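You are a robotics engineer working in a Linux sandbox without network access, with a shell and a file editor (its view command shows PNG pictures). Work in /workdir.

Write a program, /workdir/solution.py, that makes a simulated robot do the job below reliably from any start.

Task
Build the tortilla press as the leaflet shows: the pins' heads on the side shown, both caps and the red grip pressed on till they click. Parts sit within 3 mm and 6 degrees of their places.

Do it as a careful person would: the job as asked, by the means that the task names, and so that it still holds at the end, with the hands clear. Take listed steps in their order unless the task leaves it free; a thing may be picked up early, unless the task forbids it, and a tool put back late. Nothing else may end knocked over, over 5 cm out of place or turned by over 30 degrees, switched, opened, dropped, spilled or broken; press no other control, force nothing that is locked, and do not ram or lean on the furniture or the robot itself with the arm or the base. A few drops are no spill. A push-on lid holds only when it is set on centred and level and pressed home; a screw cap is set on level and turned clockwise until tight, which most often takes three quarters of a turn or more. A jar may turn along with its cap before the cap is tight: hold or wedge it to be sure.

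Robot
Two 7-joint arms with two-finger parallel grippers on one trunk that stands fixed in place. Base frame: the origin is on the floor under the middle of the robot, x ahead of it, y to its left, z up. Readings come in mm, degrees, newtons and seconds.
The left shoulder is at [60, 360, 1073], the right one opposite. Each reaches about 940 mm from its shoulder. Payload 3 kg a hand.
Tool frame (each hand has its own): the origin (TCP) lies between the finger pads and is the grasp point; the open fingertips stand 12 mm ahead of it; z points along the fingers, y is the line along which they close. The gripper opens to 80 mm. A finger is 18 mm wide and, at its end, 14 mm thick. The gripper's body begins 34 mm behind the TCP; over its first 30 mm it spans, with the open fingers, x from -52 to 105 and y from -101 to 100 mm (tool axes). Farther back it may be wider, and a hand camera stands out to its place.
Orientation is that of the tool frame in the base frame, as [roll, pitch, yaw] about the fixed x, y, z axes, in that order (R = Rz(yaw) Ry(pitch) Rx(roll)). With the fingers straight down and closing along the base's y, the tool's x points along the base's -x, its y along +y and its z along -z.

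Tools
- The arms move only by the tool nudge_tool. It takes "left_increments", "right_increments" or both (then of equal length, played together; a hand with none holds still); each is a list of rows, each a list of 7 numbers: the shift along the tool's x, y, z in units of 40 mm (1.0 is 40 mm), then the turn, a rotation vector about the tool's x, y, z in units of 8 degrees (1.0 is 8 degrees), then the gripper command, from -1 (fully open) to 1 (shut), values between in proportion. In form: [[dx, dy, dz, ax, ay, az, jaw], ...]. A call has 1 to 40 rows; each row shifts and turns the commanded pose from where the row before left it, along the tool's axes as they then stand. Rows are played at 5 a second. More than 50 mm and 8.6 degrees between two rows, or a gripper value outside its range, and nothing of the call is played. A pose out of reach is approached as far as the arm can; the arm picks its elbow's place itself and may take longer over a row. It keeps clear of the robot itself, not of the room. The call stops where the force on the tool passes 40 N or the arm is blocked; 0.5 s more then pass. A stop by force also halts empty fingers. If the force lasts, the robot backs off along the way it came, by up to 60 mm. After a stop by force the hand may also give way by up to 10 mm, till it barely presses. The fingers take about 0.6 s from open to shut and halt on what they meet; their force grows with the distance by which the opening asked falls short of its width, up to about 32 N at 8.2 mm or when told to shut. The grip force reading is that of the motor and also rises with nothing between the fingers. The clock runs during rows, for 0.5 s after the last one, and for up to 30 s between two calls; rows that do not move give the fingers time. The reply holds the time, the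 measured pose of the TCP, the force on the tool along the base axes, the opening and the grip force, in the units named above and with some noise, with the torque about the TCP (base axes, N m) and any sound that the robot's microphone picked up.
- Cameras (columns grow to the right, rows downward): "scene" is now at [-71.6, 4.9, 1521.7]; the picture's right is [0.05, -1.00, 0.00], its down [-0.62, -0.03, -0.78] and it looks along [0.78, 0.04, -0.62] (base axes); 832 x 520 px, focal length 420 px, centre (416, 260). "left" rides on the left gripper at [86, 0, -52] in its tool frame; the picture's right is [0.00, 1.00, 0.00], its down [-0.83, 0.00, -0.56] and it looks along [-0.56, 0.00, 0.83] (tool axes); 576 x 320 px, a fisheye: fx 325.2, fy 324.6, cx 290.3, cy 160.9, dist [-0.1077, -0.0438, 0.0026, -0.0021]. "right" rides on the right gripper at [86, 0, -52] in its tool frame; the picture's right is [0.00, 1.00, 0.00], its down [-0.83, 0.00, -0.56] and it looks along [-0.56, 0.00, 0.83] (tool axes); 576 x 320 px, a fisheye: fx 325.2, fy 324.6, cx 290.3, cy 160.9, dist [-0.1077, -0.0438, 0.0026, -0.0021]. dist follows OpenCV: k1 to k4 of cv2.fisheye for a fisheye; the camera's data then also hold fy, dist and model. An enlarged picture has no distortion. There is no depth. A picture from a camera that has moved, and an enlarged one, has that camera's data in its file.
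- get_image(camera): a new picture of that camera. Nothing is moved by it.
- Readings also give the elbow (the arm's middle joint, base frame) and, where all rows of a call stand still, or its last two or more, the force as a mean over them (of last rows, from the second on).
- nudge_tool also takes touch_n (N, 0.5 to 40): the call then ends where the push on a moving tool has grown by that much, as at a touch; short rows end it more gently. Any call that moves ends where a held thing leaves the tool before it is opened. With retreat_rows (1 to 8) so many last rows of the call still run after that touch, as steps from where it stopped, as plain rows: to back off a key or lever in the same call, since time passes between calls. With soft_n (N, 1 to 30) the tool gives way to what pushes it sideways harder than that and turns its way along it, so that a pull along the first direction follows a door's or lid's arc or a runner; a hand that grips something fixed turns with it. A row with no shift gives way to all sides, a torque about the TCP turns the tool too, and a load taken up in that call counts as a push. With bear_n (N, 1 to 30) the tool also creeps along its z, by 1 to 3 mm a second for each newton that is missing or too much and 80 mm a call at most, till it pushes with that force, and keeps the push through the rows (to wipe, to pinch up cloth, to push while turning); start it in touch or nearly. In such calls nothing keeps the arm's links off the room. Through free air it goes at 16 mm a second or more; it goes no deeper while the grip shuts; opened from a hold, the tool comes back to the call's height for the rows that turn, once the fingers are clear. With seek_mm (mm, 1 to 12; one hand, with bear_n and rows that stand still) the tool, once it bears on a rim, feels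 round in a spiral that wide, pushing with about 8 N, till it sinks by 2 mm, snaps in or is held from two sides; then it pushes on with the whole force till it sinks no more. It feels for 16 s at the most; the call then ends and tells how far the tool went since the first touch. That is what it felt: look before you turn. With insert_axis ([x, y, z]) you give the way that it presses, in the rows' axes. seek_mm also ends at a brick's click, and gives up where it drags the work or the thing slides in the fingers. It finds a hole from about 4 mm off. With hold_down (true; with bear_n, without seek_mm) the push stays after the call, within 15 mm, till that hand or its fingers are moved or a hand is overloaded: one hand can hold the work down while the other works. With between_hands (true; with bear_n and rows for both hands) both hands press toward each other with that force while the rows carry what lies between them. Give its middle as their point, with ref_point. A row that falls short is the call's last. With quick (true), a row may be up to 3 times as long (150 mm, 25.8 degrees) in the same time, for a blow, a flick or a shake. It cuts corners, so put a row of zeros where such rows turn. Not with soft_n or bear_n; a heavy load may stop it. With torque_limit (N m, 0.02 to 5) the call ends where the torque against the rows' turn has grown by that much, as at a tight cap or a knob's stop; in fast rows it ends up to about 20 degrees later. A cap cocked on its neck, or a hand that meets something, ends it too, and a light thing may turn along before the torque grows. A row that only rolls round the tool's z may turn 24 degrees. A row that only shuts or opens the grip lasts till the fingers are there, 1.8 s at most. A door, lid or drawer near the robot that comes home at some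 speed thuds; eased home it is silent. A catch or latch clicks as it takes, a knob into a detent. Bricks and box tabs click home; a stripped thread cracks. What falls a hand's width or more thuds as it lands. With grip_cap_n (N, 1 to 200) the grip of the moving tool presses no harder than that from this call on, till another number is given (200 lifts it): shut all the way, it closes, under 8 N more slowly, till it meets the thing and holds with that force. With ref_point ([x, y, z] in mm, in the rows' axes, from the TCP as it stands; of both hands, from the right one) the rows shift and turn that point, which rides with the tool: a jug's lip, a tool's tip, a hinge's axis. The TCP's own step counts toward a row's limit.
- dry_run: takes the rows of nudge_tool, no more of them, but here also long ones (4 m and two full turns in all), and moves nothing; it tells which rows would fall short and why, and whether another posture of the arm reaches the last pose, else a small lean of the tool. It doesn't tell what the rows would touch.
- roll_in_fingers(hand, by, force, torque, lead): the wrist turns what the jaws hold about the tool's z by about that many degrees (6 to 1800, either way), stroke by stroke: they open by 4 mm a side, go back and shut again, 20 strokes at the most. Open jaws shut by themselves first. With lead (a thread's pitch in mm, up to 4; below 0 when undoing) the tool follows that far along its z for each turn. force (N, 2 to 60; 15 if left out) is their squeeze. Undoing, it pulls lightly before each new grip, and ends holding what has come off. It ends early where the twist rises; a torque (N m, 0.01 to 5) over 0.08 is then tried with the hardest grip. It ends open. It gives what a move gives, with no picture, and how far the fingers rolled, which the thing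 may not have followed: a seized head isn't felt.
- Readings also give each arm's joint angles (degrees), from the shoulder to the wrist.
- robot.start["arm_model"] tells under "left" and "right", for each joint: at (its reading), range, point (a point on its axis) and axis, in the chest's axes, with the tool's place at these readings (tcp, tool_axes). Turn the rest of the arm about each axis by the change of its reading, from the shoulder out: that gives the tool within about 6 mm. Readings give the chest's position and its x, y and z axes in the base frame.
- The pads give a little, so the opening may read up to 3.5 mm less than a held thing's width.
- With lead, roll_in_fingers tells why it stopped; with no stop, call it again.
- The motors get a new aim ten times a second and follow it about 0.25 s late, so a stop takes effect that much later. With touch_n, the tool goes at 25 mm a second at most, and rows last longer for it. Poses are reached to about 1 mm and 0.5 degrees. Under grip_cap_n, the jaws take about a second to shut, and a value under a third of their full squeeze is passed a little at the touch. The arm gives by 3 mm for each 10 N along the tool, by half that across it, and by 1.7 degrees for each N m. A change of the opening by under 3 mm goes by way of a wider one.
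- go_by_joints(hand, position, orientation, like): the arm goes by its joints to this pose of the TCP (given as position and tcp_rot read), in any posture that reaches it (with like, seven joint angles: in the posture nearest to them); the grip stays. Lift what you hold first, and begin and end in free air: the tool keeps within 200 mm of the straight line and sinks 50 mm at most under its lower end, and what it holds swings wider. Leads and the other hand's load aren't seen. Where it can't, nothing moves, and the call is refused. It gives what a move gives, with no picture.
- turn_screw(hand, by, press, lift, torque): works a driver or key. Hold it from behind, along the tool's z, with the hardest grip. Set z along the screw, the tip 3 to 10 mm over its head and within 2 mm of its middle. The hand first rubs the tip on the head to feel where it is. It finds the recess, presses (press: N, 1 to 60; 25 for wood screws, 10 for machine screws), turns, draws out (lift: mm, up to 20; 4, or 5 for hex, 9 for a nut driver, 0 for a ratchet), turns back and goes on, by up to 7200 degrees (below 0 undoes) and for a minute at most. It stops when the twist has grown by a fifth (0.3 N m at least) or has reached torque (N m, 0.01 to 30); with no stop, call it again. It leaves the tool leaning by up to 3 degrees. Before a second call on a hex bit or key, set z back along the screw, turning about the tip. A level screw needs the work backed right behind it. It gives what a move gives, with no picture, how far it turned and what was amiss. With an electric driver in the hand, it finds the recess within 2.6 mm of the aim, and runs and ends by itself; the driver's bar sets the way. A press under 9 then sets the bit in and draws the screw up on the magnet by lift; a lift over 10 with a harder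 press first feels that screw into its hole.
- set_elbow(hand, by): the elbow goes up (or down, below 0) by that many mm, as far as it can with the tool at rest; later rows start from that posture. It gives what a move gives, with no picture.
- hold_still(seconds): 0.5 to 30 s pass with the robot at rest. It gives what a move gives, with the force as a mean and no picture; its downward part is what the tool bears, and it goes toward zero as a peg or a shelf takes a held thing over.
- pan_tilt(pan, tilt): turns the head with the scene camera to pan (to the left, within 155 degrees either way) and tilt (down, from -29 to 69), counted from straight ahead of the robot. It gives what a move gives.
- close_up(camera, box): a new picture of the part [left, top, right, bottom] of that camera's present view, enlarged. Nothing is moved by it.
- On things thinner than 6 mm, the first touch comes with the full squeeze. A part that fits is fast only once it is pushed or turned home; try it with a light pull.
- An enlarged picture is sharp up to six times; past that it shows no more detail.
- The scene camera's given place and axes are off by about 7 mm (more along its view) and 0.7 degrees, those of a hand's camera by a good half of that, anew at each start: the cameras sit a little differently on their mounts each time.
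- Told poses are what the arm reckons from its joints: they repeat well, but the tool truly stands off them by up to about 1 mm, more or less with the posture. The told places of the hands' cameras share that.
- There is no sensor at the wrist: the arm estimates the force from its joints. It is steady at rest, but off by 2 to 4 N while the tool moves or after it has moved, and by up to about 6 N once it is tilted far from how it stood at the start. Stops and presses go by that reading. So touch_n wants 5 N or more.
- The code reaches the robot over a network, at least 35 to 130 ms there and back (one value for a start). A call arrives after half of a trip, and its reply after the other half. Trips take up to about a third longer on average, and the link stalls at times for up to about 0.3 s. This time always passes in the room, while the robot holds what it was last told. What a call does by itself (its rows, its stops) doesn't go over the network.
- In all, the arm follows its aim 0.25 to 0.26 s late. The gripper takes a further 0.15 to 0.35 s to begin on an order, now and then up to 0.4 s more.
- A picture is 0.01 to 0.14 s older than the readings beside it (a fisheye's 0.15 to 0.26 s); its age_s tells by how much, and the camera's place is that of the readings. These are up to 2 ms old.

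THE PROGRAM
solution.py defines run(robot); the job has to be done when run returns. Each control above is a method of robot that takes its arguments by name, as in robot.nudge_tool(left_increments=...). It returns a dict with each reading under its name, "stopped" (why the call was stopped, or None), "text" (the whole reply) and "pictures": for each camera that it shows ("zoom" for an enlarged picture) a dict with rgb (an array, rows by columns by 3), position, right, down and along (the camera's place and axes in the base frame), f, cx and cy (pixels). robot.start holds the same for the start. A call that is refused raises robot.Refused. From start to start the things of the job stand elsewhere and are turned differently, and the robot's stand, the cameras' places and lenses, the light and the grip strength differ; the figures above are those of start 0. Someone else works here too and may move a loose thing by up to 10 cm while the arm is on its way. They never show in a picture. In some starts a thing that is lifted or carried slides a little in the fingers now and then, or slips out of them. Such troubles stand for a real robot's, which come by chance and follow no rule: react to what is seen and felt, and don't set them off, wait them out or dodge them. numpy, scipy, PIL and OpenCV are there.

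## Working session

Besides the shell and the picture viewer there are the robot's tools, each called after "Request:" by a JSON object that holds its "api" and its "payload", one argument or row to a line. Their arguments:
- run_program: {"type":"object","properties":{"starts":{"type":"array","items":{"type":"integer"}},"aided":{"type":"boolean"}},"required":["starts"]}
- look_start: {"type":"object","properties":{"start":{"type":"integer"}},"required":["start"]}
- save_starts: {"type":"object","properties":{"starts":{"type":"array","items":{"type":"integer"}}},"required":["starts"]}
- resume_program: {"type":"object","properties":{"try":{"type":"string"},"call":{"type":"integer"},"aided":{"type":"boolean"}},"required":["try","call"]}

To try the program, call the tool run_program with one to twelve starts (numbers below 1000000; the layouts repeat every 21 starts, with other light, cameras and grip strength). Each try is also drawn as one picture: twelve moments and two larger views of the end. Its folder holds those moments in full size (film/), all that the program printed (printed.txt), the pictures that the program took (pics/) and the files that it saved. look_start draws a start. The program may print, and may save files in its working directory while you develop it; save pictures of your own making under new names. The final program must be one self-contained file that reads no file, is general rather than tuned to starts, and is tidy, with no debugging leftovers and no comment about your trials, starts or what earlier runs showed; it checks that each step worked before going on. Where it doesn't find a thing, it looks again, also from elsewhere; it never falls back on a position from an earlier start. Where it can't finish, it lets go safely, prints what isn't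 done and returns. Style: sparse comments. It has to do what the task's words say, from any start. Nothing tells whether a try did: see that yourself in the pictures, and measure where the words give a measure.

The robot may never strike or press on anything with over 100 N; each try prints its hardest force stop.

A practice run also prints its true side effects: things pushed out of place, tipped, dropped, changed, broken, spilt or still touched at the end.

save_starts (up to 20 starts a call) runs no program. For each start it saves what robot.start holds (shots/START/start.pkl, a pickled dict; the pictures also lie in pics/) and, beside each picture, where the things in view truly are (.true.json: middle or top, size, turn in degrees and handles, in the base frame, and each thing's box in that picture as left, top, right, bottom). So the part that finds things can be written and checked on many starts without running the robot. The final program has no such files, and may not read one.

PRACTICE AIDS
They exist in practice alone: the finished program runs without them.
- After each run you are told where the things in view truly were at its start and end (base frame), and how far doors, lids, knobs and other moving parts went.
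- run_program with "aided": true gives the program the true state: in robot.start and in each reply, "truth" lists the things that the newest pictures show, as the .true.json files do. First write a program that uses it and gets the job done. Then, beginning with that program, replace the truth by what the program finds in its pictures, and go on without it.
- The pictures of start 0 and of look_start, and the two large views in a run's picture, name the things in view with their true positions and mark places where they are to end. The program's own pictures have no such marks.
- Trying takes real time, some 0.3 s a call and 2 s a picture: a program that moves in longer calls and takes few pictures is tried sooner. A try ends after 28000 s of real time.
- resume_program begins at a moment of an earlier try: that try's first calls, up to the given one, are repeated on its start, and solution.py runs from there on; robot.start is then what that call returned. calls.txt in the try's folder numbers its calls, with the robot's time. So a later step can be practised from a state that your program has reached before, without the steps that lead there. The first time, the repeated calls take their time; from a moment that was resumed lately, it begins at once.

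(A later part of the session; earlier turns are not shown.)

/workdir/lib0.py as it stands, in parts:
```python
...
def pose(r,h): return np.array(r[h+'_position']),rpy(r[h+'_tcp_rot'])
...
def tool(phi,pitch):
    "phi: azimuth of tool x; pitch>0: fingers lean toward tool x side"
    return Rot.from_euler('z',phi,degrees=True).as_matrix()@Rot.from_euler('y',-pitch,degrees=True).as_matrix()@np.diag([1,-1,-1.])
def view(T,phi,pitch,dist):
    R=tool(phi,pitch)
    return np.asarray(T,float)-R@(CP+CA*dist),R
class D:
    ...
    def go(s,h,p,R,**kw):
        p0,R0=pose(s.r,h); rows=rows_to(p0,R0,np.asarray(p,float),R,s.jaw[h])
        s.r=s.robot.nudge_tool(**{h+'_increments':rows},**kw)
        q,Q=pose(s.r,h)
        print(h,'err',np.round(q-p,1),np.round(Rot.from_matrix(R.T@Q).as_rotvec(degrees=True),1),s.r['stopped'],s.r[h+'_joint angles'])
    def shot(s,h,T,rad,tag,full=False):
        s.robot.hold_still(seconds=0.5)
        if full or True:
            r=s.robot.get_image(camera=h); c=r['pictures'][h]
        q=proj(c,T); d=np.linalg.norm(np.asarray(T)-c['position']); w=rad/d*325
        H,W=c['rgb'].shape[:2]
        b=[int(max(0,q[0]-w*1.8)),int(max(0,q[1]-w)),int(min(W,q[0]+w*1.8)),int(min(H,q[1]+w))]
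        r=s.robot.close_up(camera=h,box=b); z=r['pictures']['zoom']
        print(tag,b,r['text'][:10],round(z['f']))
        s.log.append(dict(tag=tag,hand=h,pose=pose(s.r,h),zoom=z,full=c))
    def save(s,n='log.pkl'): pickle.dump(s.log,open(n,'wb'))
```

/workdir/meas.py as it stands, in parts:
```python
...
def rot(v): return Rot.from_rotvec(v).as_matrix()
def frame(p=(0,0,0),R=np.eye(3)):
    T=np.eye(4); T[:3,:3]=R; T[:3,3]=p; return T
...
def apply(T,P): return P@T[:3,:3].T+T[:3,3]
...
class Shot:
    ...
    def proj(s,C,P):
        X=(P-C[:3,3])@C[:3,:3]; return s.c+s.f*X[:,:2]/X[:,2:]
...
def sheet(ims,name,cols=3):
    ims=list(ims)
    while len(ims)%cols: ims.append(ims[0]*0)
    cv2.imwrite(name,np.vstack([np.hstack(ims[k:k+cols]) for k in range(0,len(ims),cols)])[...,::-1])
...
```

View /workdir/pics/a.png

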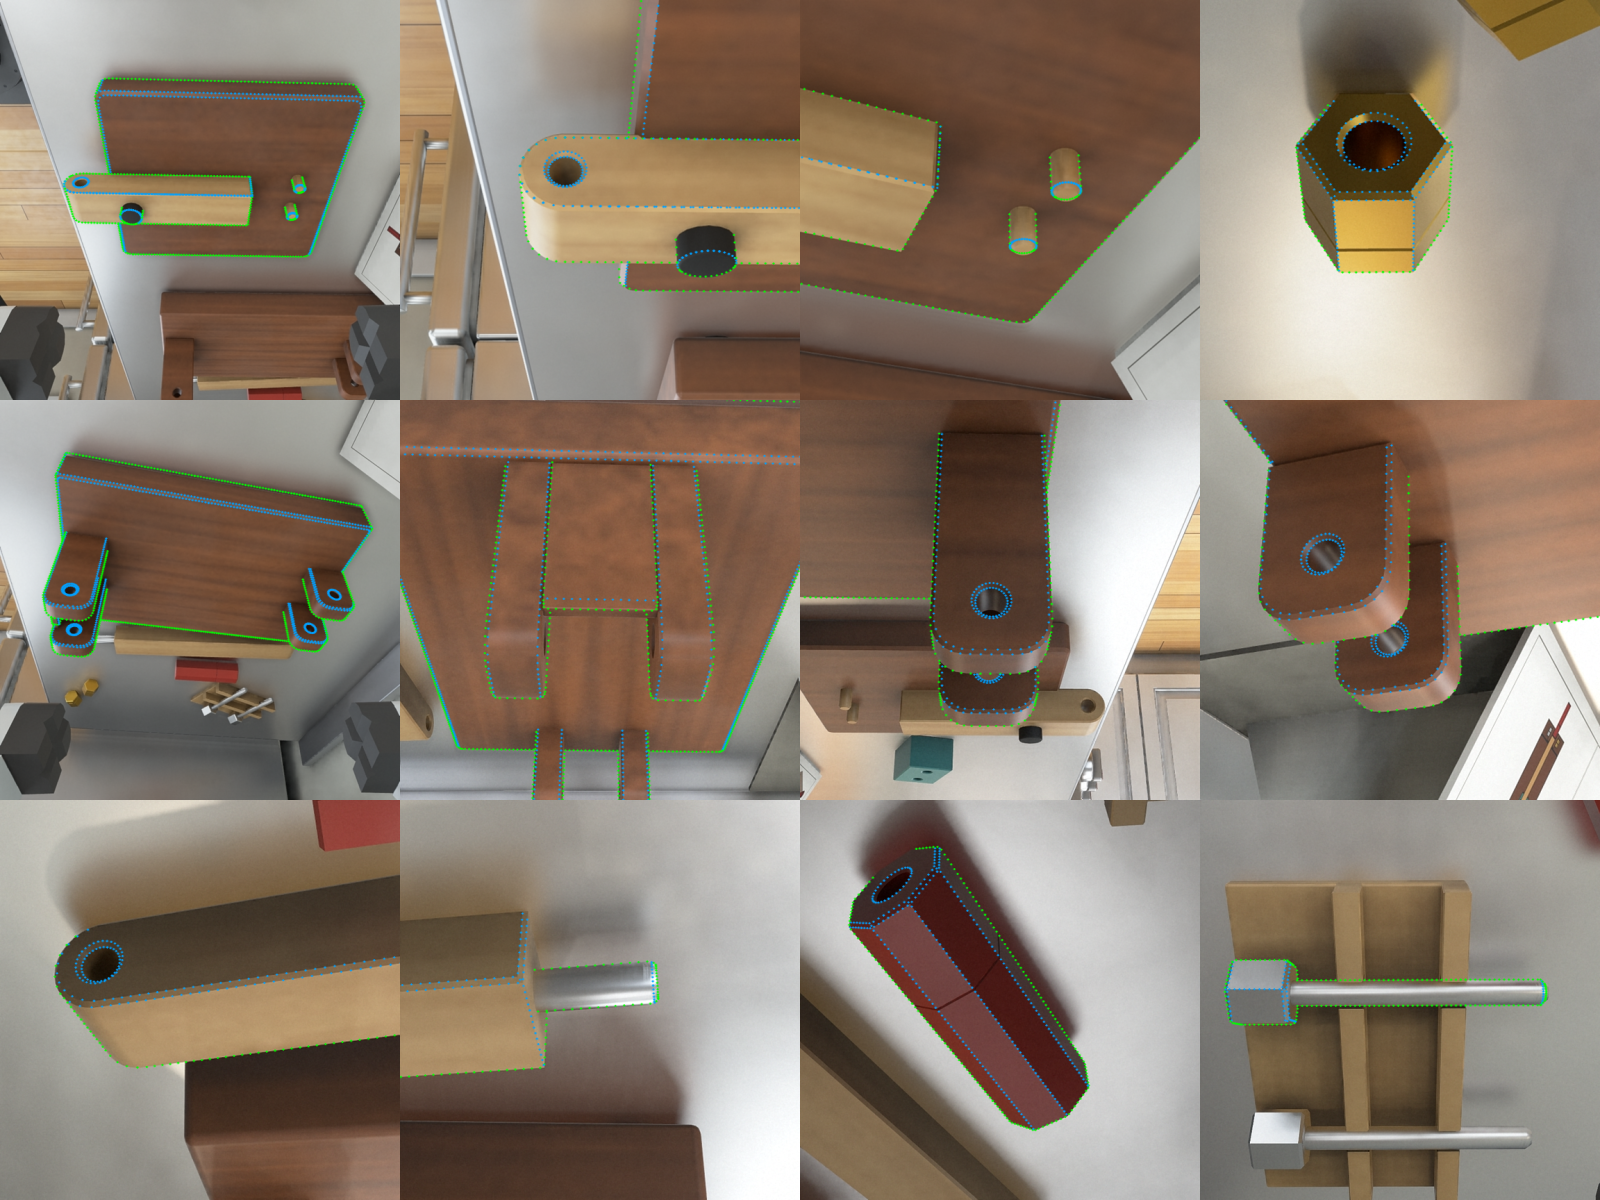

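```bash
cd /workdir; cat > k1.py <<'E'
import pickle,numpy as np
from meas import *
from lib0 import tool
d=pickle.load(open('shots/0/start.pkl','rb'))
class Kin:
    def __init__(s,m,chest):
        s.at=np.array(m['at']); s.lim=np.array(m['range']); s.pt=np.array(m['point'])+chest; s.ax=np.array(m['axis']); s.ax/=np.linalg.norm(s.ax,axis=1,keepdims=True)
        s.T=frame(np.array(m['tcp'])+chest,Rot.from_matrix(np.array(m['tool_axes']).T).as_matrix())
    def fk(s,q):
        Rs=rot(s.ax*np.radians(q-s.at)[:,None]); R=np.eye(3); p=np.zeros(3); A=np.zeros((7,3)); P=np.zeros((7,3))
        for i in range(7):
            A[i]=R@s.ax[i]; P[i]=R@s.pt[i]+p; R=R@Rs[i]; p=P[i]-R@s.pt[i]
        T=frame(p,R)@s.T
        return T,np.vstack([np.cross(A,T[:3,3]-P).T,A.T*200]),P
    def ik(s,G,q,n=60):
        q=np.array(q,float); mid=s.lim.mean(1); half=(s.lim[:,1]-s.lim[:,0])/2
        for i in range(n):
            T,J,P=s.fk(q); e=np.r_[G[:3,3]-T[:3,3],Rot.from_matrix(G[:3,:3]@T[:3,:3].T).as_rotvec()*200]
            Ji=J.T@np.linalg.inv(J@J.T+100*np.eye(6)); z=-((q-mid)/half)**7*.15*(i<n-8)
            dq=np.degrees(Ji@e+z-Ji@(J@z)); q=np.clip(q+dq*min(1,15/np.abs(dq).max()),*s.lim.T)
        return q,np.linalg.norm(e),P
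K={h:Kin(d['arm_model'][h],np.array([0,0,1073.])) for h in ('left','right')}
if __name__=='__main__':
  for x in (540,750,800):
    for y in (-130,-45,60):
      out=[]
      for a,b in ((0,0),(20,0),(20,20),(35,0),(55,0),(55,20)):
        G=frame([x,y,985],rot([0,-np.radians(b),0])@tool(90,a))
        q,e,P=K['right'].ik(G,[10,30,0,80,0,80,90])
        out.append(f"a{a}b{b} e{e:.0f} q4={q[3]:.0f} q7={q[6]:.0f} q3={q[2]:.0f}")
      print(x,y,' | '.join(out))
  for s in range(20):
    c=pickle.load(open(f'shots/{s}/start.pkl','rb'))['pictures']['scene']
    sh=Shot(c,'scene'); X,Y=np.meshgrid(np.arange(1150,400,-5.),np.arange(800,-600,-5.),indexing='ij')
    u=sh.proj(sh.T,np.c_[X.ravel(),Y.ravel(),np.full(X.size,915)]).reshape(*X.shape,2).astype(np.float32)
    im=cv2.remap(c['rgb'],u[...,0],u[...,1],cv2.INTER_LINEAR)
    for xx in (500,1000): im[(1150-xx)//5,::6]=(255,0,255)
    im[::6,(800+500)//5]=(255,0,255)
    cv2.putText(im,str(s),(3,14),0,.5,(255,0,0),1)
    ims=globals().setdefault('ims',[]); ims.append(im)
  sheet(ims,'pics/a.png',5)
E
python3 k1.py
cat lib0.py > solution.py; cat >> solution.py <<'E'
def run(robot):
    d=D(robot)
    d.go('left',[450,500,1200],tool(180,0))
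    robot.pan_tilt(pan=0,tilt=20)
    for phi,pitch in ((90,0),(180,0),(270,0),(360,0),(270,60)):
        d.go('right',[560,-60,1250],tool(phi,pitch))
        p,R=pose(d.r,'right')
        c=robot.get_image(camera='scene')['pictures']['scene']; q=proj(c,p-R[:,2]*110)
        z=robot.close_up(camera='scene',box=[int(q[0]-150),int(q[1]-95),int(q[0]+150),int(q[1]+95)])['pictures']['zoom']
        d.log.append(dict(zoom=z,pose=(p,R)))
    d.go('right',[600,-100,1200],tool(270,0))
    for i in range(3):
        d.r=robot.nudge_tool(right_increments=[[0,0,0,0,0,0,-1]]*2); print('zero',d.r['right_position'],d.r['right_tcp_rot'],d.r['right_contact_force'])
    for k in (1,1,1,-1,-1,-1):
        d.r=robot.nudge_tool(right_increments=[[k*.4/40,0,0,0,0,0,-1]]); print('step',d.r['right_position'],d.r['right_tcp_rot'],d.r['right_contact_force'])
    for k in (1,1,1,-1,-1,-1):
        d.r=robot.nudge_tool(right_increments=[[0,0,k*2/40,0,0,0,-1]]); print('step',d.r['right_position'],d.r['right_tcp_rot'],d.r['right_contact_force'])
    d.r=robot.hold_still(seconds=2); print('hold',d.r['right_position'],d.r['right_tcp_rot'],d.r['right_contact_force'])
    d.save()
E
```

```text
540 -130 a0b0 e0 q4=128 q7=115 q3=-6 | a20b0 e0 q4=133 q7=91 q3=7 | a20b20 e0 q4=144 q7=79 q3=12 | a35b0 e0 q4=134 q7=71 q3=10 | a55b0 e0 q4=134 q7=51 q3=12 | a55b20 e0 q4=139 q7=25 q3=13
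540 -45 a0b0 e0 q4=119 q7=117 q3=-36 | a20b0 e0 q4=126 q7=100 q3=1 | a20b20 e0 q4=138 q7=97 q3=2 | a35b0 e0 q4=129 q7=79 q3=13 | a55b0 e0 q4=130 q7=54 q3=18 | a55b20 e0 q4=134 q7=27 q3=20
540 60 a0b0 e0 q4=102 q7=106 q3=-67 | a20b0 e0 q4=114 q7=106 q3=-20 | a20b20 e0 q4=124 q7=99 q3=-40 | a35b0 e0 q4=119 q7=89 q3=9 | a55b0 e0 q4=121 q7=59 q3=25 | a55b20 e0 q4=123 q7=28 q3=30
750 -130 a0b0 e0 q4=77 q7=97 q3=-33 | a20b0 e0 q4=84 q7=89 q3=-12 | a20b20 e0 q4=102 q7=80 q3=-4 | a35b0 e0 q4=87 q7=80 q3=2 | a55b0 e0 q4=89 q7=67 q3=15 | a55b20 e0 q4=98 q7=43 q3=24
750 -45 a0b0 e0 q4=63 q7=102 q3=-39 | a20b0 e0 q4=76 q7=95 q3=-18 | a20b20 e0 q4=94 q7=87 q3=-13 | a35b0 e0 q4=81 q7=86 q3=-1 | a55b0 e0 q4=85 q7=72 q3=16 | a55b20 e0 q4=94 q7=48 q3=27
750 60 a0b0 e11 q4=31 q7=119 q3=-12 | a20b0 e0 q4=56 q7=103 q3=-26 | a20b20 e0 q4=80 q7=94 q3=-27 | a35b0 e0 q4=67 q7=94 q3=-8 | a55b0 e0 q4=74 q7=79 q3=15 | a55b20 e0 q4=84 q7=57 q3=28
800 -130 a0b0 e0 q4=55 q7=98 q3=-30 | a20b0 e0 q4=65 q7=91 q3=-14 | a20b20 e0 q4=88 q7=81 q3=-6 | a35b0 e0 q4=70 q7=83 q3=-1 | a55b0 e0 q4=73 q7=72 q3=13 | a55b20 e0 q4=85 q7=49 q3=23
800 -45 a0b0 e6 q4=21 q7=111 q3=-12 | a20b0 e0 q4=53 q7=98 q3=-18 | a20b20 e0 q4=80 q7=87 q3=-14 | a35b0 e0 q4=62 q7=90 q3=-4 | a55b0 e0 q4=68 q7=77 q3=13 | a55b20 e0 q4=80 q7=55 q3=25
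800 60 a0b0 e44 q4=23 q7=119 q3=-3 | a20b0 e17 q4=20 q7=115 q3=10 | a20b20 e0 q4=62 q7=96 q3=-26 | a35b0 e0 q4=36 q7=102 q3=-7 | a55b0 e0 q4=53 q7=86 q3=11 | a55b20 e0 q4=68 q7=64 q3=24
```

View /workdir/pics/a.png

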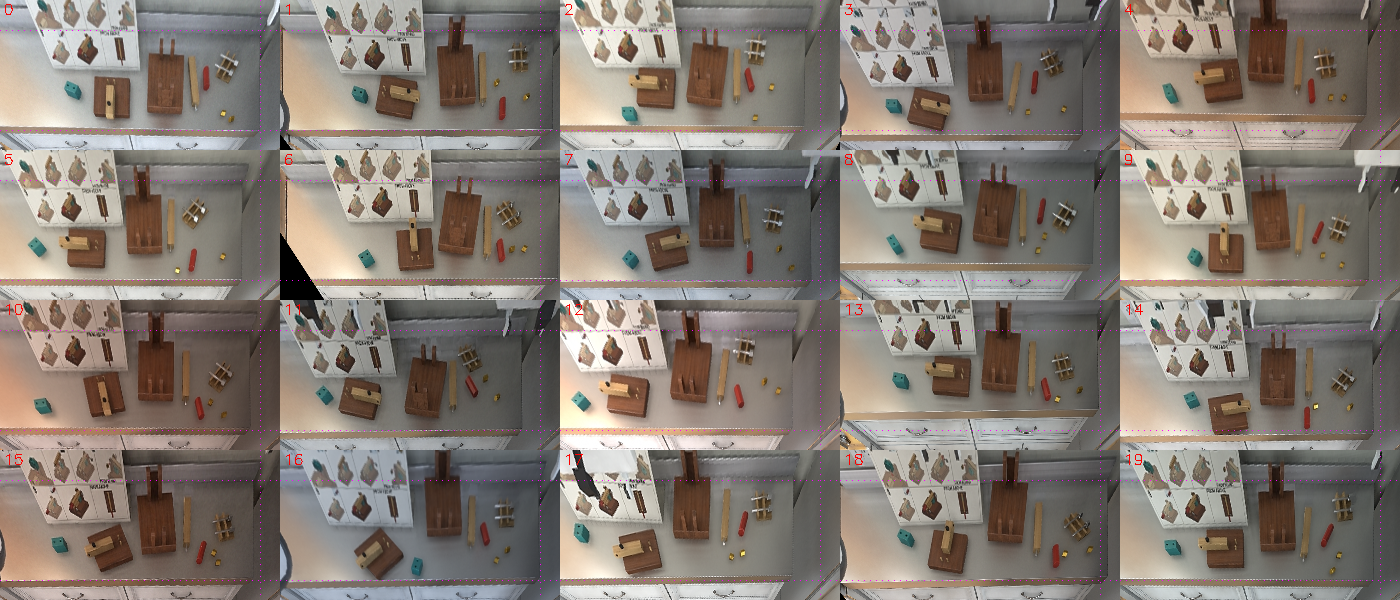

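Request:
{"api": "run_program", "payload": {
  "starts": [0]
}}

```text
start 0: the program ran to its end; ended at 40 s after 34 calls; force stops 0; side effects: none; picture: runs/007_start0/film.png
truly, at the start (base frame, mm): press base middle [703.0, -32.0, 970.0], turned 178.0 degrees; top plate middle [627.0, 227.0, 940.0], turned -2.0 degrees; pressure block middle [666.0, 412.0, 930.0], turned 157.0 degrees; press lever middle [718.0, -171.0, 926.0], turned -174.0 degrees; pivot pin middle [788.0, -319.0, 930.0], turned 62.0 degrees; pivot pin middle [838.0, -345.0, 930.0], turned 62.0 degrees; lever grip middle [742.0, -232.0, 929.0], turned -178.0 degrees; pin cap middle [580.0, -319.0, 924.0], turned -16.0 degrees; pin cap middle [551.0, -361.0, 924.0], turned 18.0 degrees; tortilla press leaflet middle [882.0, 303.0, 1048.0], turned -90.0 degrees
truly, at the end (base frame, mm): press base middle [703.0, -32.0, 970.0], turned 178.0 degrees; top plate middle [627.0, 227.0, 940.0], turned -2.0 degrees; pressure block middle [666.0, 412.0, 930.0], turned 157.0 degrees; press lever middle [718.0, -171.0, 926.0], turned -174.0 degrees; pivot pin middle [788.0, -319.0, 930.0], turned 62.0 degrees; pivot pin middle [838.0, -345.0, 930.0], turned 62.0 degrees; lever grip middle [742.0, -232.0, 929.0], turned -178.0 degrees; pin cap middle [580.0, -319.0, 924.0], turned -16.0 degrees; pin cap middle [551.0, -361.0, 924.0], turned 18.0 degrees; pin rest middle [807.0, -344.0, 923.0], turned -118.0 degrees
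left err [ 1.1 -1.  -0.3] [-0.   0.1 -0. ] None [2.5, -27.7, -17.7, 126.1, -8.3, 80.6, -11.8]
right err [-0.2 -0.2  0.4] [0.2 0.1 0.3] None [-85.1, -48.5, 75.2, 82.1, 49.1, 106.5, 91.4]
right err [-0.2 -0.1  0.4] [-0.2 -0.4 -0.5] None [-80.1, -34.6, 84.5, 84.4, 34.9, 97.4, 8.1]
right err [-0.1  0.3  0.6] [-0.1  0.2  0.1] None [-82.3, -18.2, 100.4, 84.9, 17.7, 91.8, -70.7]
right err [-0.1 -0.2 -0.3] [ 0.1 -0.2  0.1] None [-89.2, -11.4, 112.7, 85.7, 10.7, 90.0, -156.0]
right err [-0.4 -0.3 -0.8] [-0.2 -0.   0. ] None [-96.6, -52.1, 104.5, 58.6, -10.0, 117.6, -84.0]
right err [ 0.5 -0.2  0.5] [0.4 0.1 0.1] None [-89.9, -20.2, 103.7, 90.3, 19.4, 84.7, -77.0]
zero [600.6, -99.9, 1200.4] [-179.6, -0.2, -90.1] [1.1, 1.4, -2.1]
zero [600.6, -99.9, 1200.4] [-179.6, -0.2, -90.1] [1.2, 1.5, -2.4]
zero [600.6, -99.9, 1200.4] [-179.6, -0.2, -90.1] [1.3, 1.7, -2.3]
step [600.7, -101.0, 1200.3] [-179.6, -0.2, -90.1] [1.0, 1.2, -1.7]
step [600.7, -100.8, 1200.3] [-179.6, -0.2, -90.1] [1.0, 0.9, -2.0]
step [600.7, -100.8, 1200.3] [-179.6, -0.2, -90.1] [0.8, 0.9, -2.5]
step [600.7, -100.8, 1200.3] [-179.6, -0.2, -90.1] [0.7, 0.9, -2.5]
step [600.7, -100.8, 1200.3] [-179.6, -0.2, -90.1] [0.7, 1.0, -2.5]
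step [600.9, -99.7, 1200.3] [-179.6, -0.2, -90.1] [0.0, 0.4, -1.7]
step [600.7, -99.8, 1198.5] [-179.6, -0.2, -90.1] [-0.3, 0.2, -1.0]
step [600.7, -99.8, 1196.7] [-179.6, -0.2, -90.1] [0.4, 1.0, -0.6]
step [600.7, -99.7, 1194.8] [-179.6, -0.2, -90.1] [0.7, 1.1, 0.7]
step [600.7, -99.7, 1196.9] [-179.5, -0.2, -90.1] [1.1, -0.2, -1.2]
step [600.7, -99.7, 1199.0] [-179.5, -0.2, -90.1] [1.1, -0.2, -1.8]
step [600.7, -99.8, 1201.0] [-179.6, -0.2, -90.1] [1.5, -0.2, -2.0]
hold [600.7, -99.8, 1200.9] [-179.6, -0.2, -90.1] [1.4, -0.2, -1.6]
```

```bash
cd /workdir; cat > h1.py <<'E'
from meas import *
L=pickle.load(open('runs/007_start0/log.pkl','rb'))
ims=[]
for l in L[:4]:
    sh=Shot(l['zoom'],'scene'); T=frame(*l['pose']); im=sh.rgb.copy()
    # grid on the tool plane that faces the camera
    ax=0 if abs(T[1,0])>.7 else 1
    for a in range(-150,151,50):
        for z in range(0,-301,-50):
            p=np.zeros(3); p[ax]=a; p[2]=z
            u=sh.proj(sh.T,apply(T,p[None]))[0]; cv2.drawMarker(im,tuple(u.astype(int)),(255,0,255) if a>=0 else (0,255,0),0,7)
    ims.append(im)
sheet(ims,'pics/a.png',2)
E
python3 h1.py
```

```text
(no output)
```

View /workdir/pics/a.png

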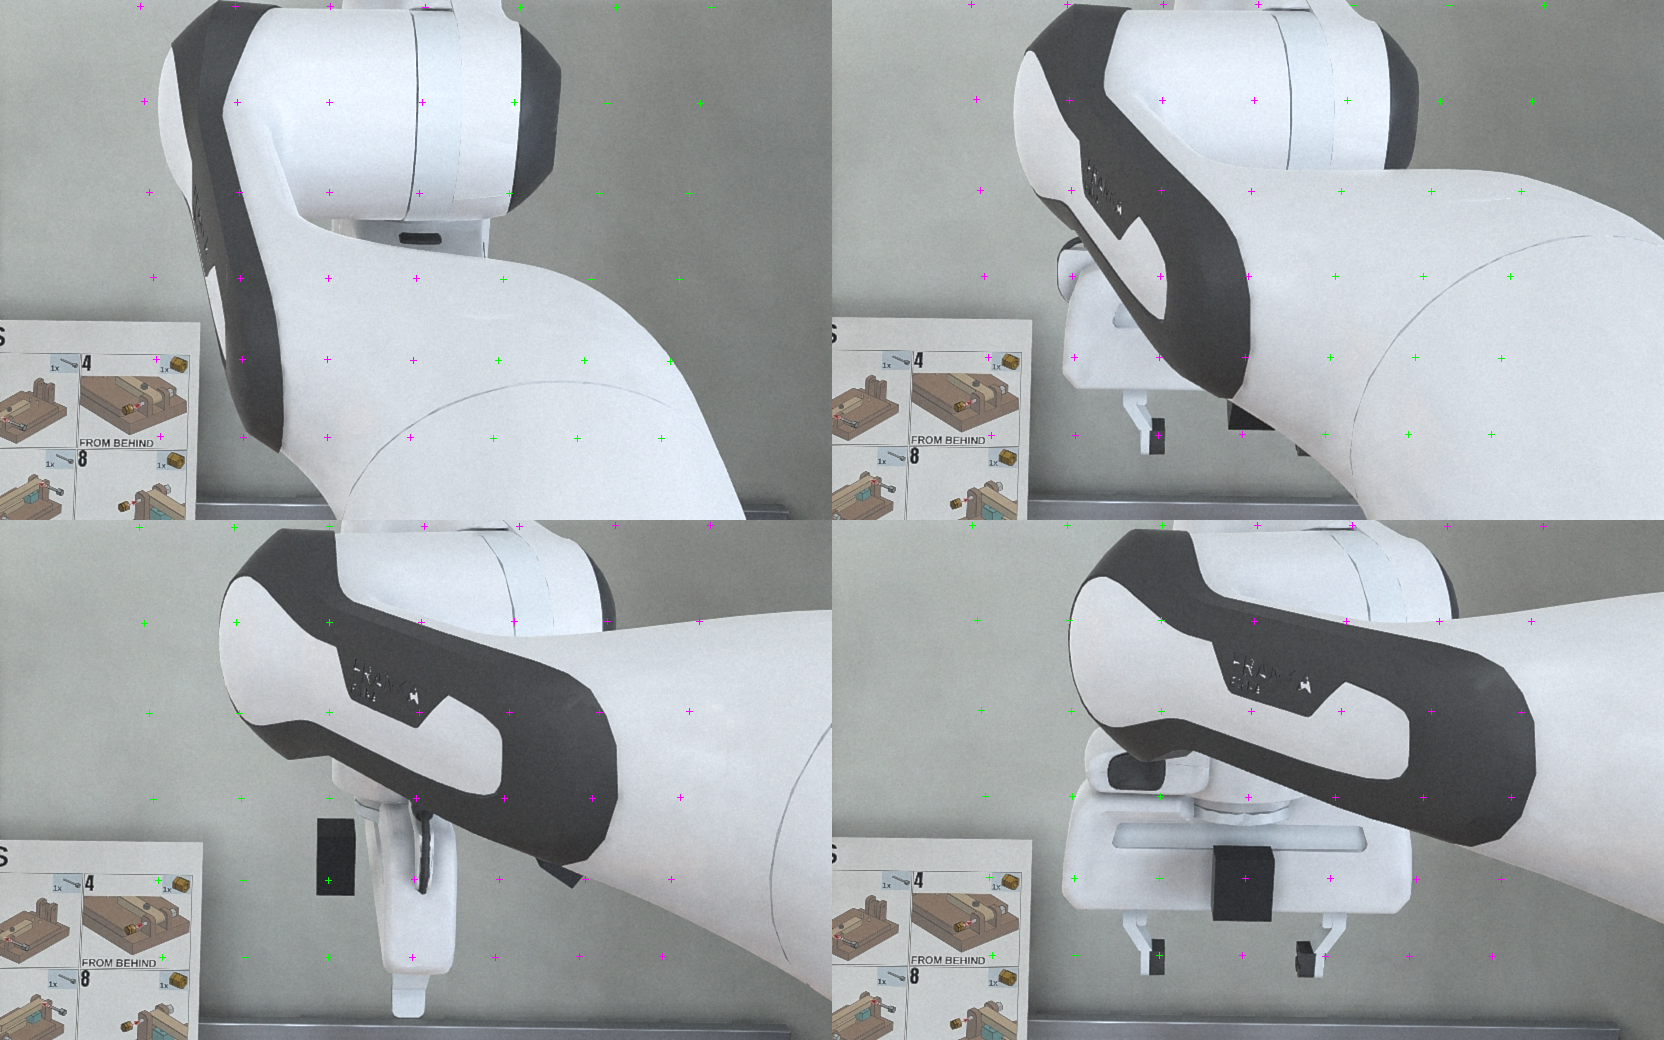

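View /workdir/runs/007_start0/film.png

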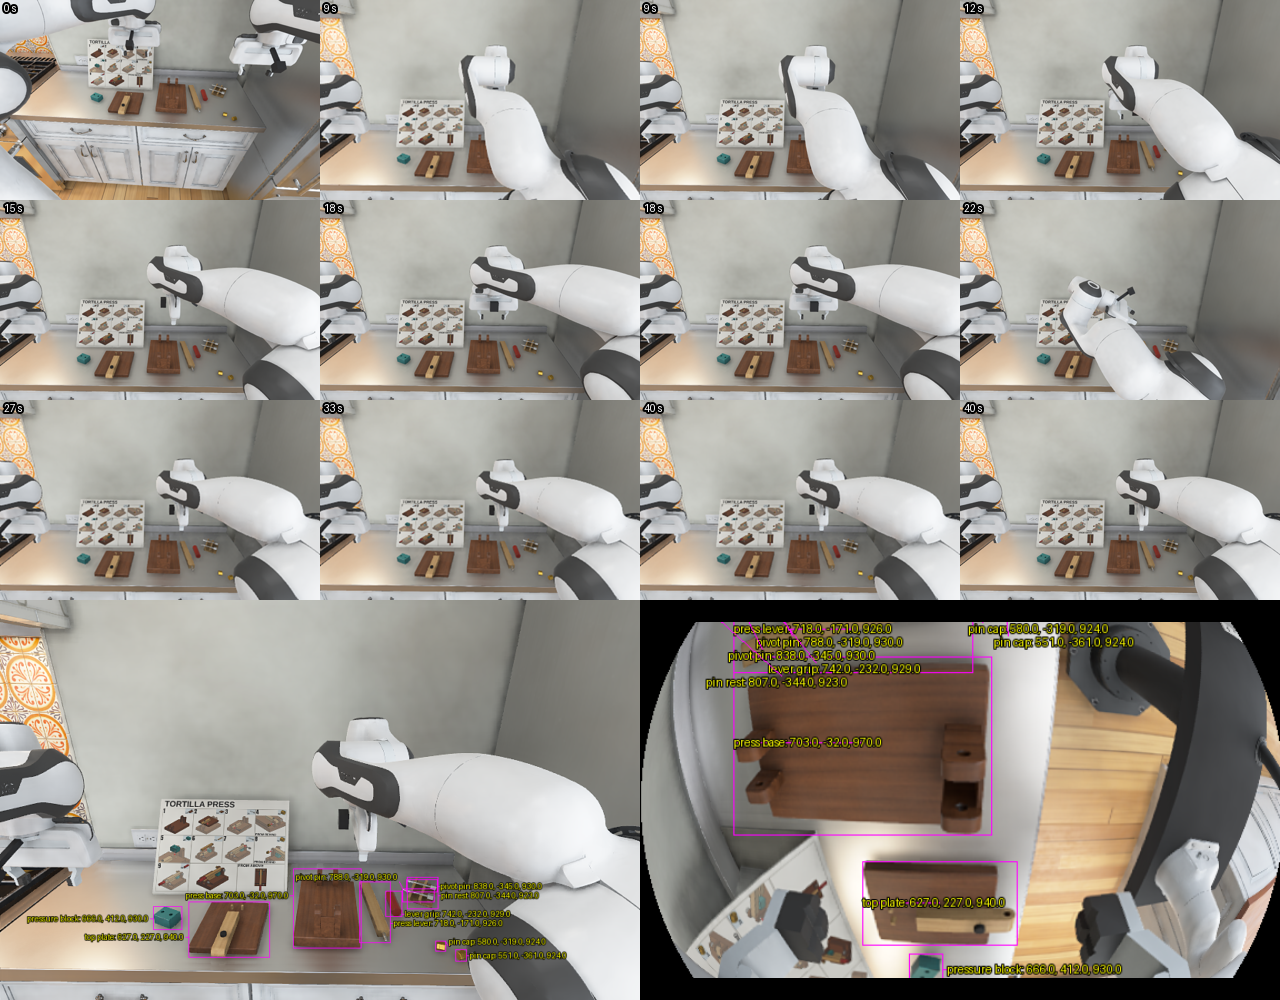

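```bash
cd /workdir; cat lib0.py > solution.py; cat >> solution.py <<'E'
def run(robot):
    d=D(robot)
    T={}
    for t in robot.start['truth']: T.setdefault(t['name'].split()[-1],[]).append(t)
    B=np.array(T['base'][0]['centre']); yaw=T['base'][0]['yaw']
    def zoom(cam,box,tag,h=None):
        z=robot.close_up(camera=cam,box=[int(b) for b in box])['pictures']['zoom']
        d.log.append(dict(tag=tag,hand=cam,zoom=z,pose=pose(d.r,h or (cam if cam!='scene' else 'left')),w=d.r[(cam if cam!='scene' else 'left')+'_gripper_width']))
    # hand outline seen by the other hand
    d.go('left',[600,230,1130],tool(270,0)); d.go('right',*view([600,200,1170],180,-55,330))
    robot.hold_still(seconds=.5); zoom('right',[170,60,410,260],'hand','left')
    d.go('right',[500,-300,1200],tool(180,0))
    for h,P in (('left',[600,560,1100]),('right',[560,-330,1100])):
        d.go(h,P,tool(180,0))
        for j in (-1,-0.3,0.4):
            d.jaw[h]=j; d.r=robot.nudge_tool(**{h+'_increments':[[0,0,0,0,0,0,j]]*6}); w=d.r[h+'_gripper_width']/2+7
            for g in (-1,1):
                u=290+g*w*3.1; zoom(h,[u-55,230,u+55,320],'finger')
        d.jaw[h]=-1
    def v(h,X,phi,pitch,dist,rad,tag):
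        p,R=view(X,phi,pitch,dist); p0,R0=pose(d.r,h)
        if p[2]<1090 or p0[2]<1090:
            d.go(h,[p0[0],p0[1],max(p0[2],1090)],R0); d.go(h,[p[0],p[1],max(p[2],1090)],R)
        d.go(h,p,R); d.shot(h,X,rad,tag)
    K=np.array(T['block'][0]['centre']); PL=np.array(T['plate'][0]['centre'])
    for a in ((180,15,190),(110,-15,190),(230,-15,190)): v('left',K,*a,26,'block')
    for a in ((180,10,330),(90,-10,300)): v('left',PL,*a,75,'plate')
    d.go('left',[400,600,1250],tool(180,0))
    G=np.array(T['grip'][0]['centre'])
    for a in ((270,0,200),(180,-20,200),(340,-15,200)): v('right',G,*a,30,'grip')
    P=np.array(T['pin'][0]['centre'])*.5+np.array(T['pin'][1]['centre'])*.5
    for a in ((180,0,200),(180,-28,230),(260,-25,230)): v('right',P,*a,42,'rest')
    d.go('right',[400,-300,1250],tool(180,0))
    robot.hold_still(seconds=.5); zoom('right',[0,0,300,320],'room')
    c=robot.get_image(camera='scene')['pictures']['scene']; d.log.append(dict(tag='scene',hand='scene',zoom=c))
    q=proj(c,[850,B[1]+335,1030]); zoom('scene',[q[0]-130,q[1]-85,q[0]+130,q[1]+85],'leaflet')
    # drag the base by its near pair
    u=np.array([np.cos(np.radians(yaw)),np.sin(np.radians(yaw)),0]); g=B-109*u; g[2]=915+66
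    R=tool(180+yaw,0)
    d.go('right',g+[0,0,90],R); d.go('right',g,R)
    d.jaw['right']=1; d.r=robot.nudge_tool(right_increments=[[0,0,0,0,0,0,1]]*5); print(d.r['text'])
    for i in range(4):
        d.r=robot.nudge_tool(right_increments=[[.1,0,0,0,0,0,1]]*7); print(d.r['right_position'],d.r['right_contact_force'],d.r['right_moment'],d.r['stopped'])
    d.jaw['right']=-1; d.r=robot.nudge_tool(right_increments=[[0,0,0,0,0,0,-1]]*5)
    p,R=pose(d.r,'right'); d.go('right',p+[0,0,100],R)
    d.save()
E
```

```text
(no output)
```

Request:
{"api": "run_program", "payload": {
  "starts": [1],
  "aided": true
}}

```text
start 1: the program ran to its end; ended at 129 s after 104 calls; force stops 0; side effects: none; picture: runs/008_start1/film.png
truly, at the start (base frame, mm): press base middle [746.0, -76.0, 970.0], turned 4.0 degrees; top plate middle [650.0, 199.0, 940.0], turned 79.0 degrees; pressure block middle [659.0, 390.0, 930.0], turned -19.0 degrees; press lever middle [735.0, -205.0, 926.0], turned -179.0 degrees; pivot pin middle [820.0, -381.0, 930.0], turned 93.0 degrees; pivot pin middle [876.0, -379.0, 930.0], turned 93.0 degrees; lever grip middle [593.0, -301.0, 929.0], turned 179.0 degrees; pin cap middle [725.0, -276.0, 924.0], turned 31.0 degrees; pin cap middle [655.0, -422.0, 924.0], turned 27.0 degrees
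truly, at the end (base frame, mm): press base middle [644.0, -83.0, 970.0], turned 4.0 degrees; top plate middle [650.0, 199.0, 940.0], turned 79.0 degrees; pressure block middle [659.0, 390.0, 930.0], turned -19.0 degrees; press lever middle [735.0, -205.0, 926.0], turned -179.0 degrees; pivot pin middle [820.0, -381.0, 930.0], turned 93.0 degrees; pivot pin middle [876.0, -379.0, 930.0], turned 93.0 degrees; lever grip middle [593.0, -301.0, 929.0], turned 179.0 degrees; pin cap middle [725.0, -276.0, 924.0], turned 31.0 degrees; pin cap middle [655.0, -422.0, 924.0], turned 27.0 degrees; wrap drawer middle [685.0, -224.0, 756.0], slid to 0.0 (shut 0.0, open 357.0)
truly, parts that move: baking tool drawer slides from 0 (shut) to 357 (open) mm: 0 at the start, 0 to 0 on the way, 0 at the end; wrap drawer slides from 0 (shut) to 357 (open) mm: 0 at the start, 0 to 0 on the way, 0 at the end
 ] None [11.0, 14.9, -10.3, 94.3, 8.0, 85.1, -160.9]
right err [0.3 0.7 1.2] [ 0.2 -0.2  0.1] None [11.9, 49.7, -29.5, 44.6, 21.9, 89.6, -8.3]
right err [-0.5 -0.6 -1.6] [ 0.1  0.5 -0.1] None [14.1, 48.4, -29.3, 54.4, 21.5, 82.2, -9.7]
rest [168, 96, 416, 234] 2.11 times 686
right err [-0.4  0.7  0.6] [-0.  -0.1  0. ] None [11.1, 49.9, -28.4, 43.6, 21.2, 90.5, -8.2]
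right err [ 0.2 -0.8 -1.4] [-0.2 -0.1 -0.1] None [35.0, 14.2, -38.6, 110.8, 18.5, 30.9, -14.3]
right err [-0.1 -0.3  0.8] [0.  0.1 0.1] None [32.0, 18.6, -34.7, 113.6, 24.0, 24.5, -18.2]
rest [183, 102, 398, 221] 2.50 times 814
right err [ 0.   0.9 -0.8] [ 0.1  0.1 -0.1] None [34.5, 14.0, -38.0, 110.7, 17.0, 31.2, -12.9]
right err [-2.5  2.1  1. ] [1.1 0.1 1.5] None [-9.9, 56.5, -16.0, 31.5, 38.2, 95.1, -94.7]
right err [0.8 3.  6.5] [-0.2 -0.2  0.1] stopped in row 2 (right hand): the arm was blocked; the commanded pose is now the measured one [-8.3, 55.4, -15.8, 40.3, 37.9, 89.6, -99.5]
rest [184, 92, 398, 211] 2.50 times 814
right err [0.2 0.8 0.9] [ 0.2 -0.2  0.2] None [14.0, -37.5, -2.6, 127.3, -1.8, 90.1, 12.2]
right err [-0.8 -1.6 -1. ] [0.1 0.4 0.2] None [19.8, 16.2, 6.4, 97.2, -1.9, 67.1, 22.9]
right err [ 0.   1.  -1.2] [ 0.2 -0.1 -0.3] None [20.1, 21.1, 6.3, 103.9, -3.0, 55.2, 23.3]
t: 117.0
left_position: [399.1, 599.2, 1250.7]
left_tcp_rot: [179.8, 0.1, -179.8]
left_contact_force: [-0.2, 0.8, -0.6]
left_mean force: [-0.35, 0.77, -0.57]
left_moment: [-0.14, 0.08, 0.01]
left_gripper_width: 80.0
left_grip_force: 0.0
left_joint angles: [-26.4, -25.7, -6.7, 118.3, -3.0, 87.1, -32.1]
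left_elbow: [-1.0, 341.0, 1393.0]
right_position: [637.3, -83.1, 979.9]
right_tcp_rot: [-179.8, 0.1, -175.7]
right_contact_force: [0.1, -1.1, 0.3]
right_mean force: [-0.16, -1.1, 0.12]
right_moment: [0.04, 0.04, 0.17]
right_gripper_width: 66.0
right_grip_force: 27.2
right_joint angles: [20.0, 21.0, 6.3, 103.9, -3.0, 55.1, 23.3]
right_elbow: [235.0, -286.9, 1338.1]
right joints allow a turn about the tool's z of: [100.0, -260.0]
chest position: [0.0, -0.1, 1073.1]
chest axes: [[1.0, 0.0, 0.0], [0.0, 1.0, 0.0], [0.0, 0.0, 1.0]]
head pan, tilt: [-0.8, 38.1]
stops so far: 1
[611.4, -85.7, 980.2] [7.4, 1.4, -0.1] [-0.57, 0.07, 0.35] None
[584.9, -87.8, 980.3] [6.9, -1.4, -0.1] [0.82, 0.06, 0.4] None
[556.9, -89.7, 980.9] [10.1, 0.6, 0.4] [-0.31, 0.24, 0.21] None
[528.7, -91.7, 981.3] [8.5, 0.0, 3.3] [0.15, -0.02, 0.43] None
right err [-2.1  0.2 -1.8] [-0.1  0.2  0. ] None [21.3, -2.1, 8.6, 119.9, 0.3, 61.9, 25.6]
```

```bash
cd /workdir; python3 - <<'E'
from meas import *
L=pickle.load(open('runs/008_start1/log.pkl','rb'))
for i,l in enumerate(L): print(i,l['tag'],l['hand'],l.get('w'),l['zoom']['rgb'].shape,end='; ')
l=L[0]; sh=Shot(l['zoom'],'right'); T=frame(*l['pose']); im=sh.rgb.copy()
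for a in range(-60,121,20):
    for z in range(20,-161,-20):
        u=sh.proj(sh.T,apply(T,np.array([[a,0,z]])))[0]; cv2.drawMarker(im,tuple(u.astype(int)),(255,0,255) if a and z else (0,255,0),0,5)
sheet([im,L[1]['zoom']['rgb'],L[6]['zoom']['rgb'],L[23]['zoom']['rgb'],L[24]['zoom']['rgb'],L[22]['zoom']['rgb']],'pics/a.png',3)
print(L[23]['pose'][0])
E
grep -n -B3 -A1 blocked runs/008_start1/printed.txt
```

```text
0 hand right 80.0 (576, 576, 3); 1 finger left 80.0 (576, 576, 3); 2 finger left 80.0 (576, 576, 3); 3 finger left 52.0 (576, 576, 3); 4 finger left 52.0 (576, 576, 3); 5 finger left 24.0 (576, 576, 3); 6 finger left 24.0 (576, 576, 3); 7 finger right 80.0 (576, 576, 3); 8 finger right 80.0 (576, 576, 3); 9 finger right 52.0 (576, 576, 3); 10 finger right 52.0 (576, 576, 3); 11 finger right 24.0 (576, 576, 3); 12 finger right 24.0 (576, 576, 3); 13 block left None (576, 576, 3); 14 block left None (576, 576, 3); 15 block left None (576, 576, 3); 16 plate left None (576, 576, 3); 17 plate left None (576, 576, 3); 18 grip right None (576, 576, 3); 19 grip right None (576, 576, 3); 20 grip right None (576, 576, 3); 21 rest right None (576, 576, 3); 22 rest right None (576, 576, 3); 23 rest right None (576, 576, 3); 24 room right 79.5 (576, 576, 3); 25 scene scene None (520, 832, 3); 26 leaflet scene 80.0 (520, 832, 3); [ 831.8 -473.2 1043.5]
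44-rest [183, 102, 398, 221] 2.50 times 814
45-right err [ 0.   0.9 -0.8] [ 0.1  0.1 -0.1] None [34.5, 14.0, -38.0, 110.7, 17.0, 31.2, -12.9]
46-right err [-2.5  2.1  1. ] [1.1 0.1 1.5] None [-9.9, 56.5, -16.0, 31.5, 38.2, 95.1, -94.7]
47:right err [0.8 3.  6.5] [-0.2 -0.2  0.1] stopped in row 2 (right hand): the arm was blocked; the commanded pose is now the measured one [-8.3, 55.4, -15.8, 40.3, 37.9, 89.6, -99.5]
48-rest [184, 92, 398, 211] 2.50 times 814
```

View /workdir/pics/a.png

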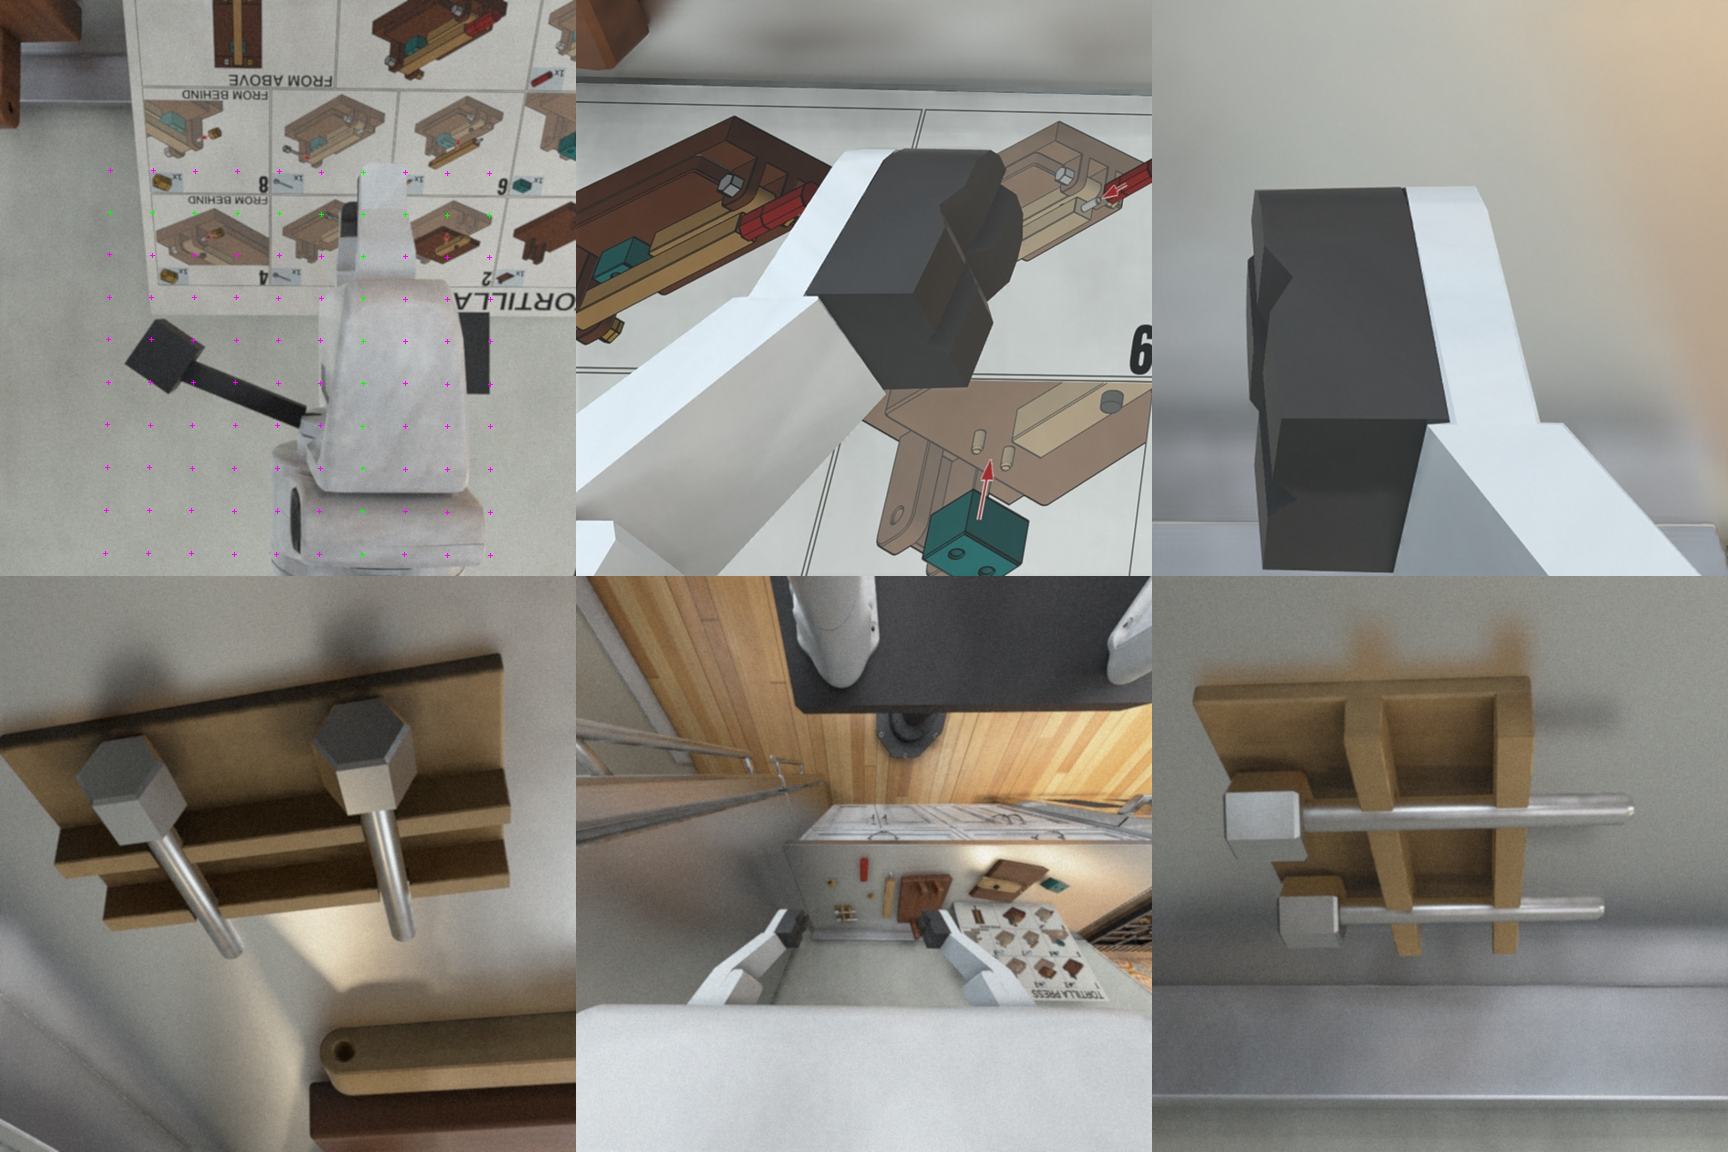

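```bash
cd /workdir; python3 - <<'E'
from meas import *
from k1 import Kin
d=pickle.load(open('shots/1/start.pkl','rb')); K=Kin(d['arm_model']['right'],np.array([0,0,1073.]))
for q in ([-8.3, 55.4, -15.8, 40.3, 37.9, 89.6, -99.5],[-9.9, 56.5, -16.0, 31.5, 38.2, 95.1, -94.7]):
    T,J,P=K.fk(np.array(q)); print(np.round(P[[3,4,6]]),np.round(T[:3,3]),np.round(J[3:,5]/200,2))
L=pickle.load(open('runs/008_start1/log.pkl','rb'))
sh=Shot(L[25]['zoom'],'scene'); im=cv2.resize(sh.rgb,None,fx=2,fy=2,interpolation=cv2.INTER_CUBIC)
def line(a,b,col):
    P=np.linspace(a,b,40); u=(sh.proj(sh.T,P)+.5)*2
    for q in u: cv2.circle(im,tuple(q.astype(int)),1,col,-1)
for y,col in ((-550,(255,0,0)),(-600,(0,255,0)),(-650,(0,0,255)),(-700,(255,0,255))):
    line([200,y,0],[700,y,0],col); line([300,y,915],[1100,y,915],col)
for x in (500,1000,1100): line([x,-600,915],[x,800,915],(255,255,0))
cv2.imwrite('pics/a.png',im[:,400:,::-1])
cv2.imwrite('pics/b.png',L[26]['zoom']['rgb'][...,::-1])
E
```

```text
[[ 359. -426. 1187.]
 [ 734. -532. 1237.]
 [ 825. -515. 1134.]] [ 832. -473. 1043.] [0.32 0.85 0.42]
[[ 359. -435. 1181.]
 [ 725. -536. 1281.]
 [ 819. -516. 1182.]] [ 828. -475. 1091.] [0.26 0.87 0.42]
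```

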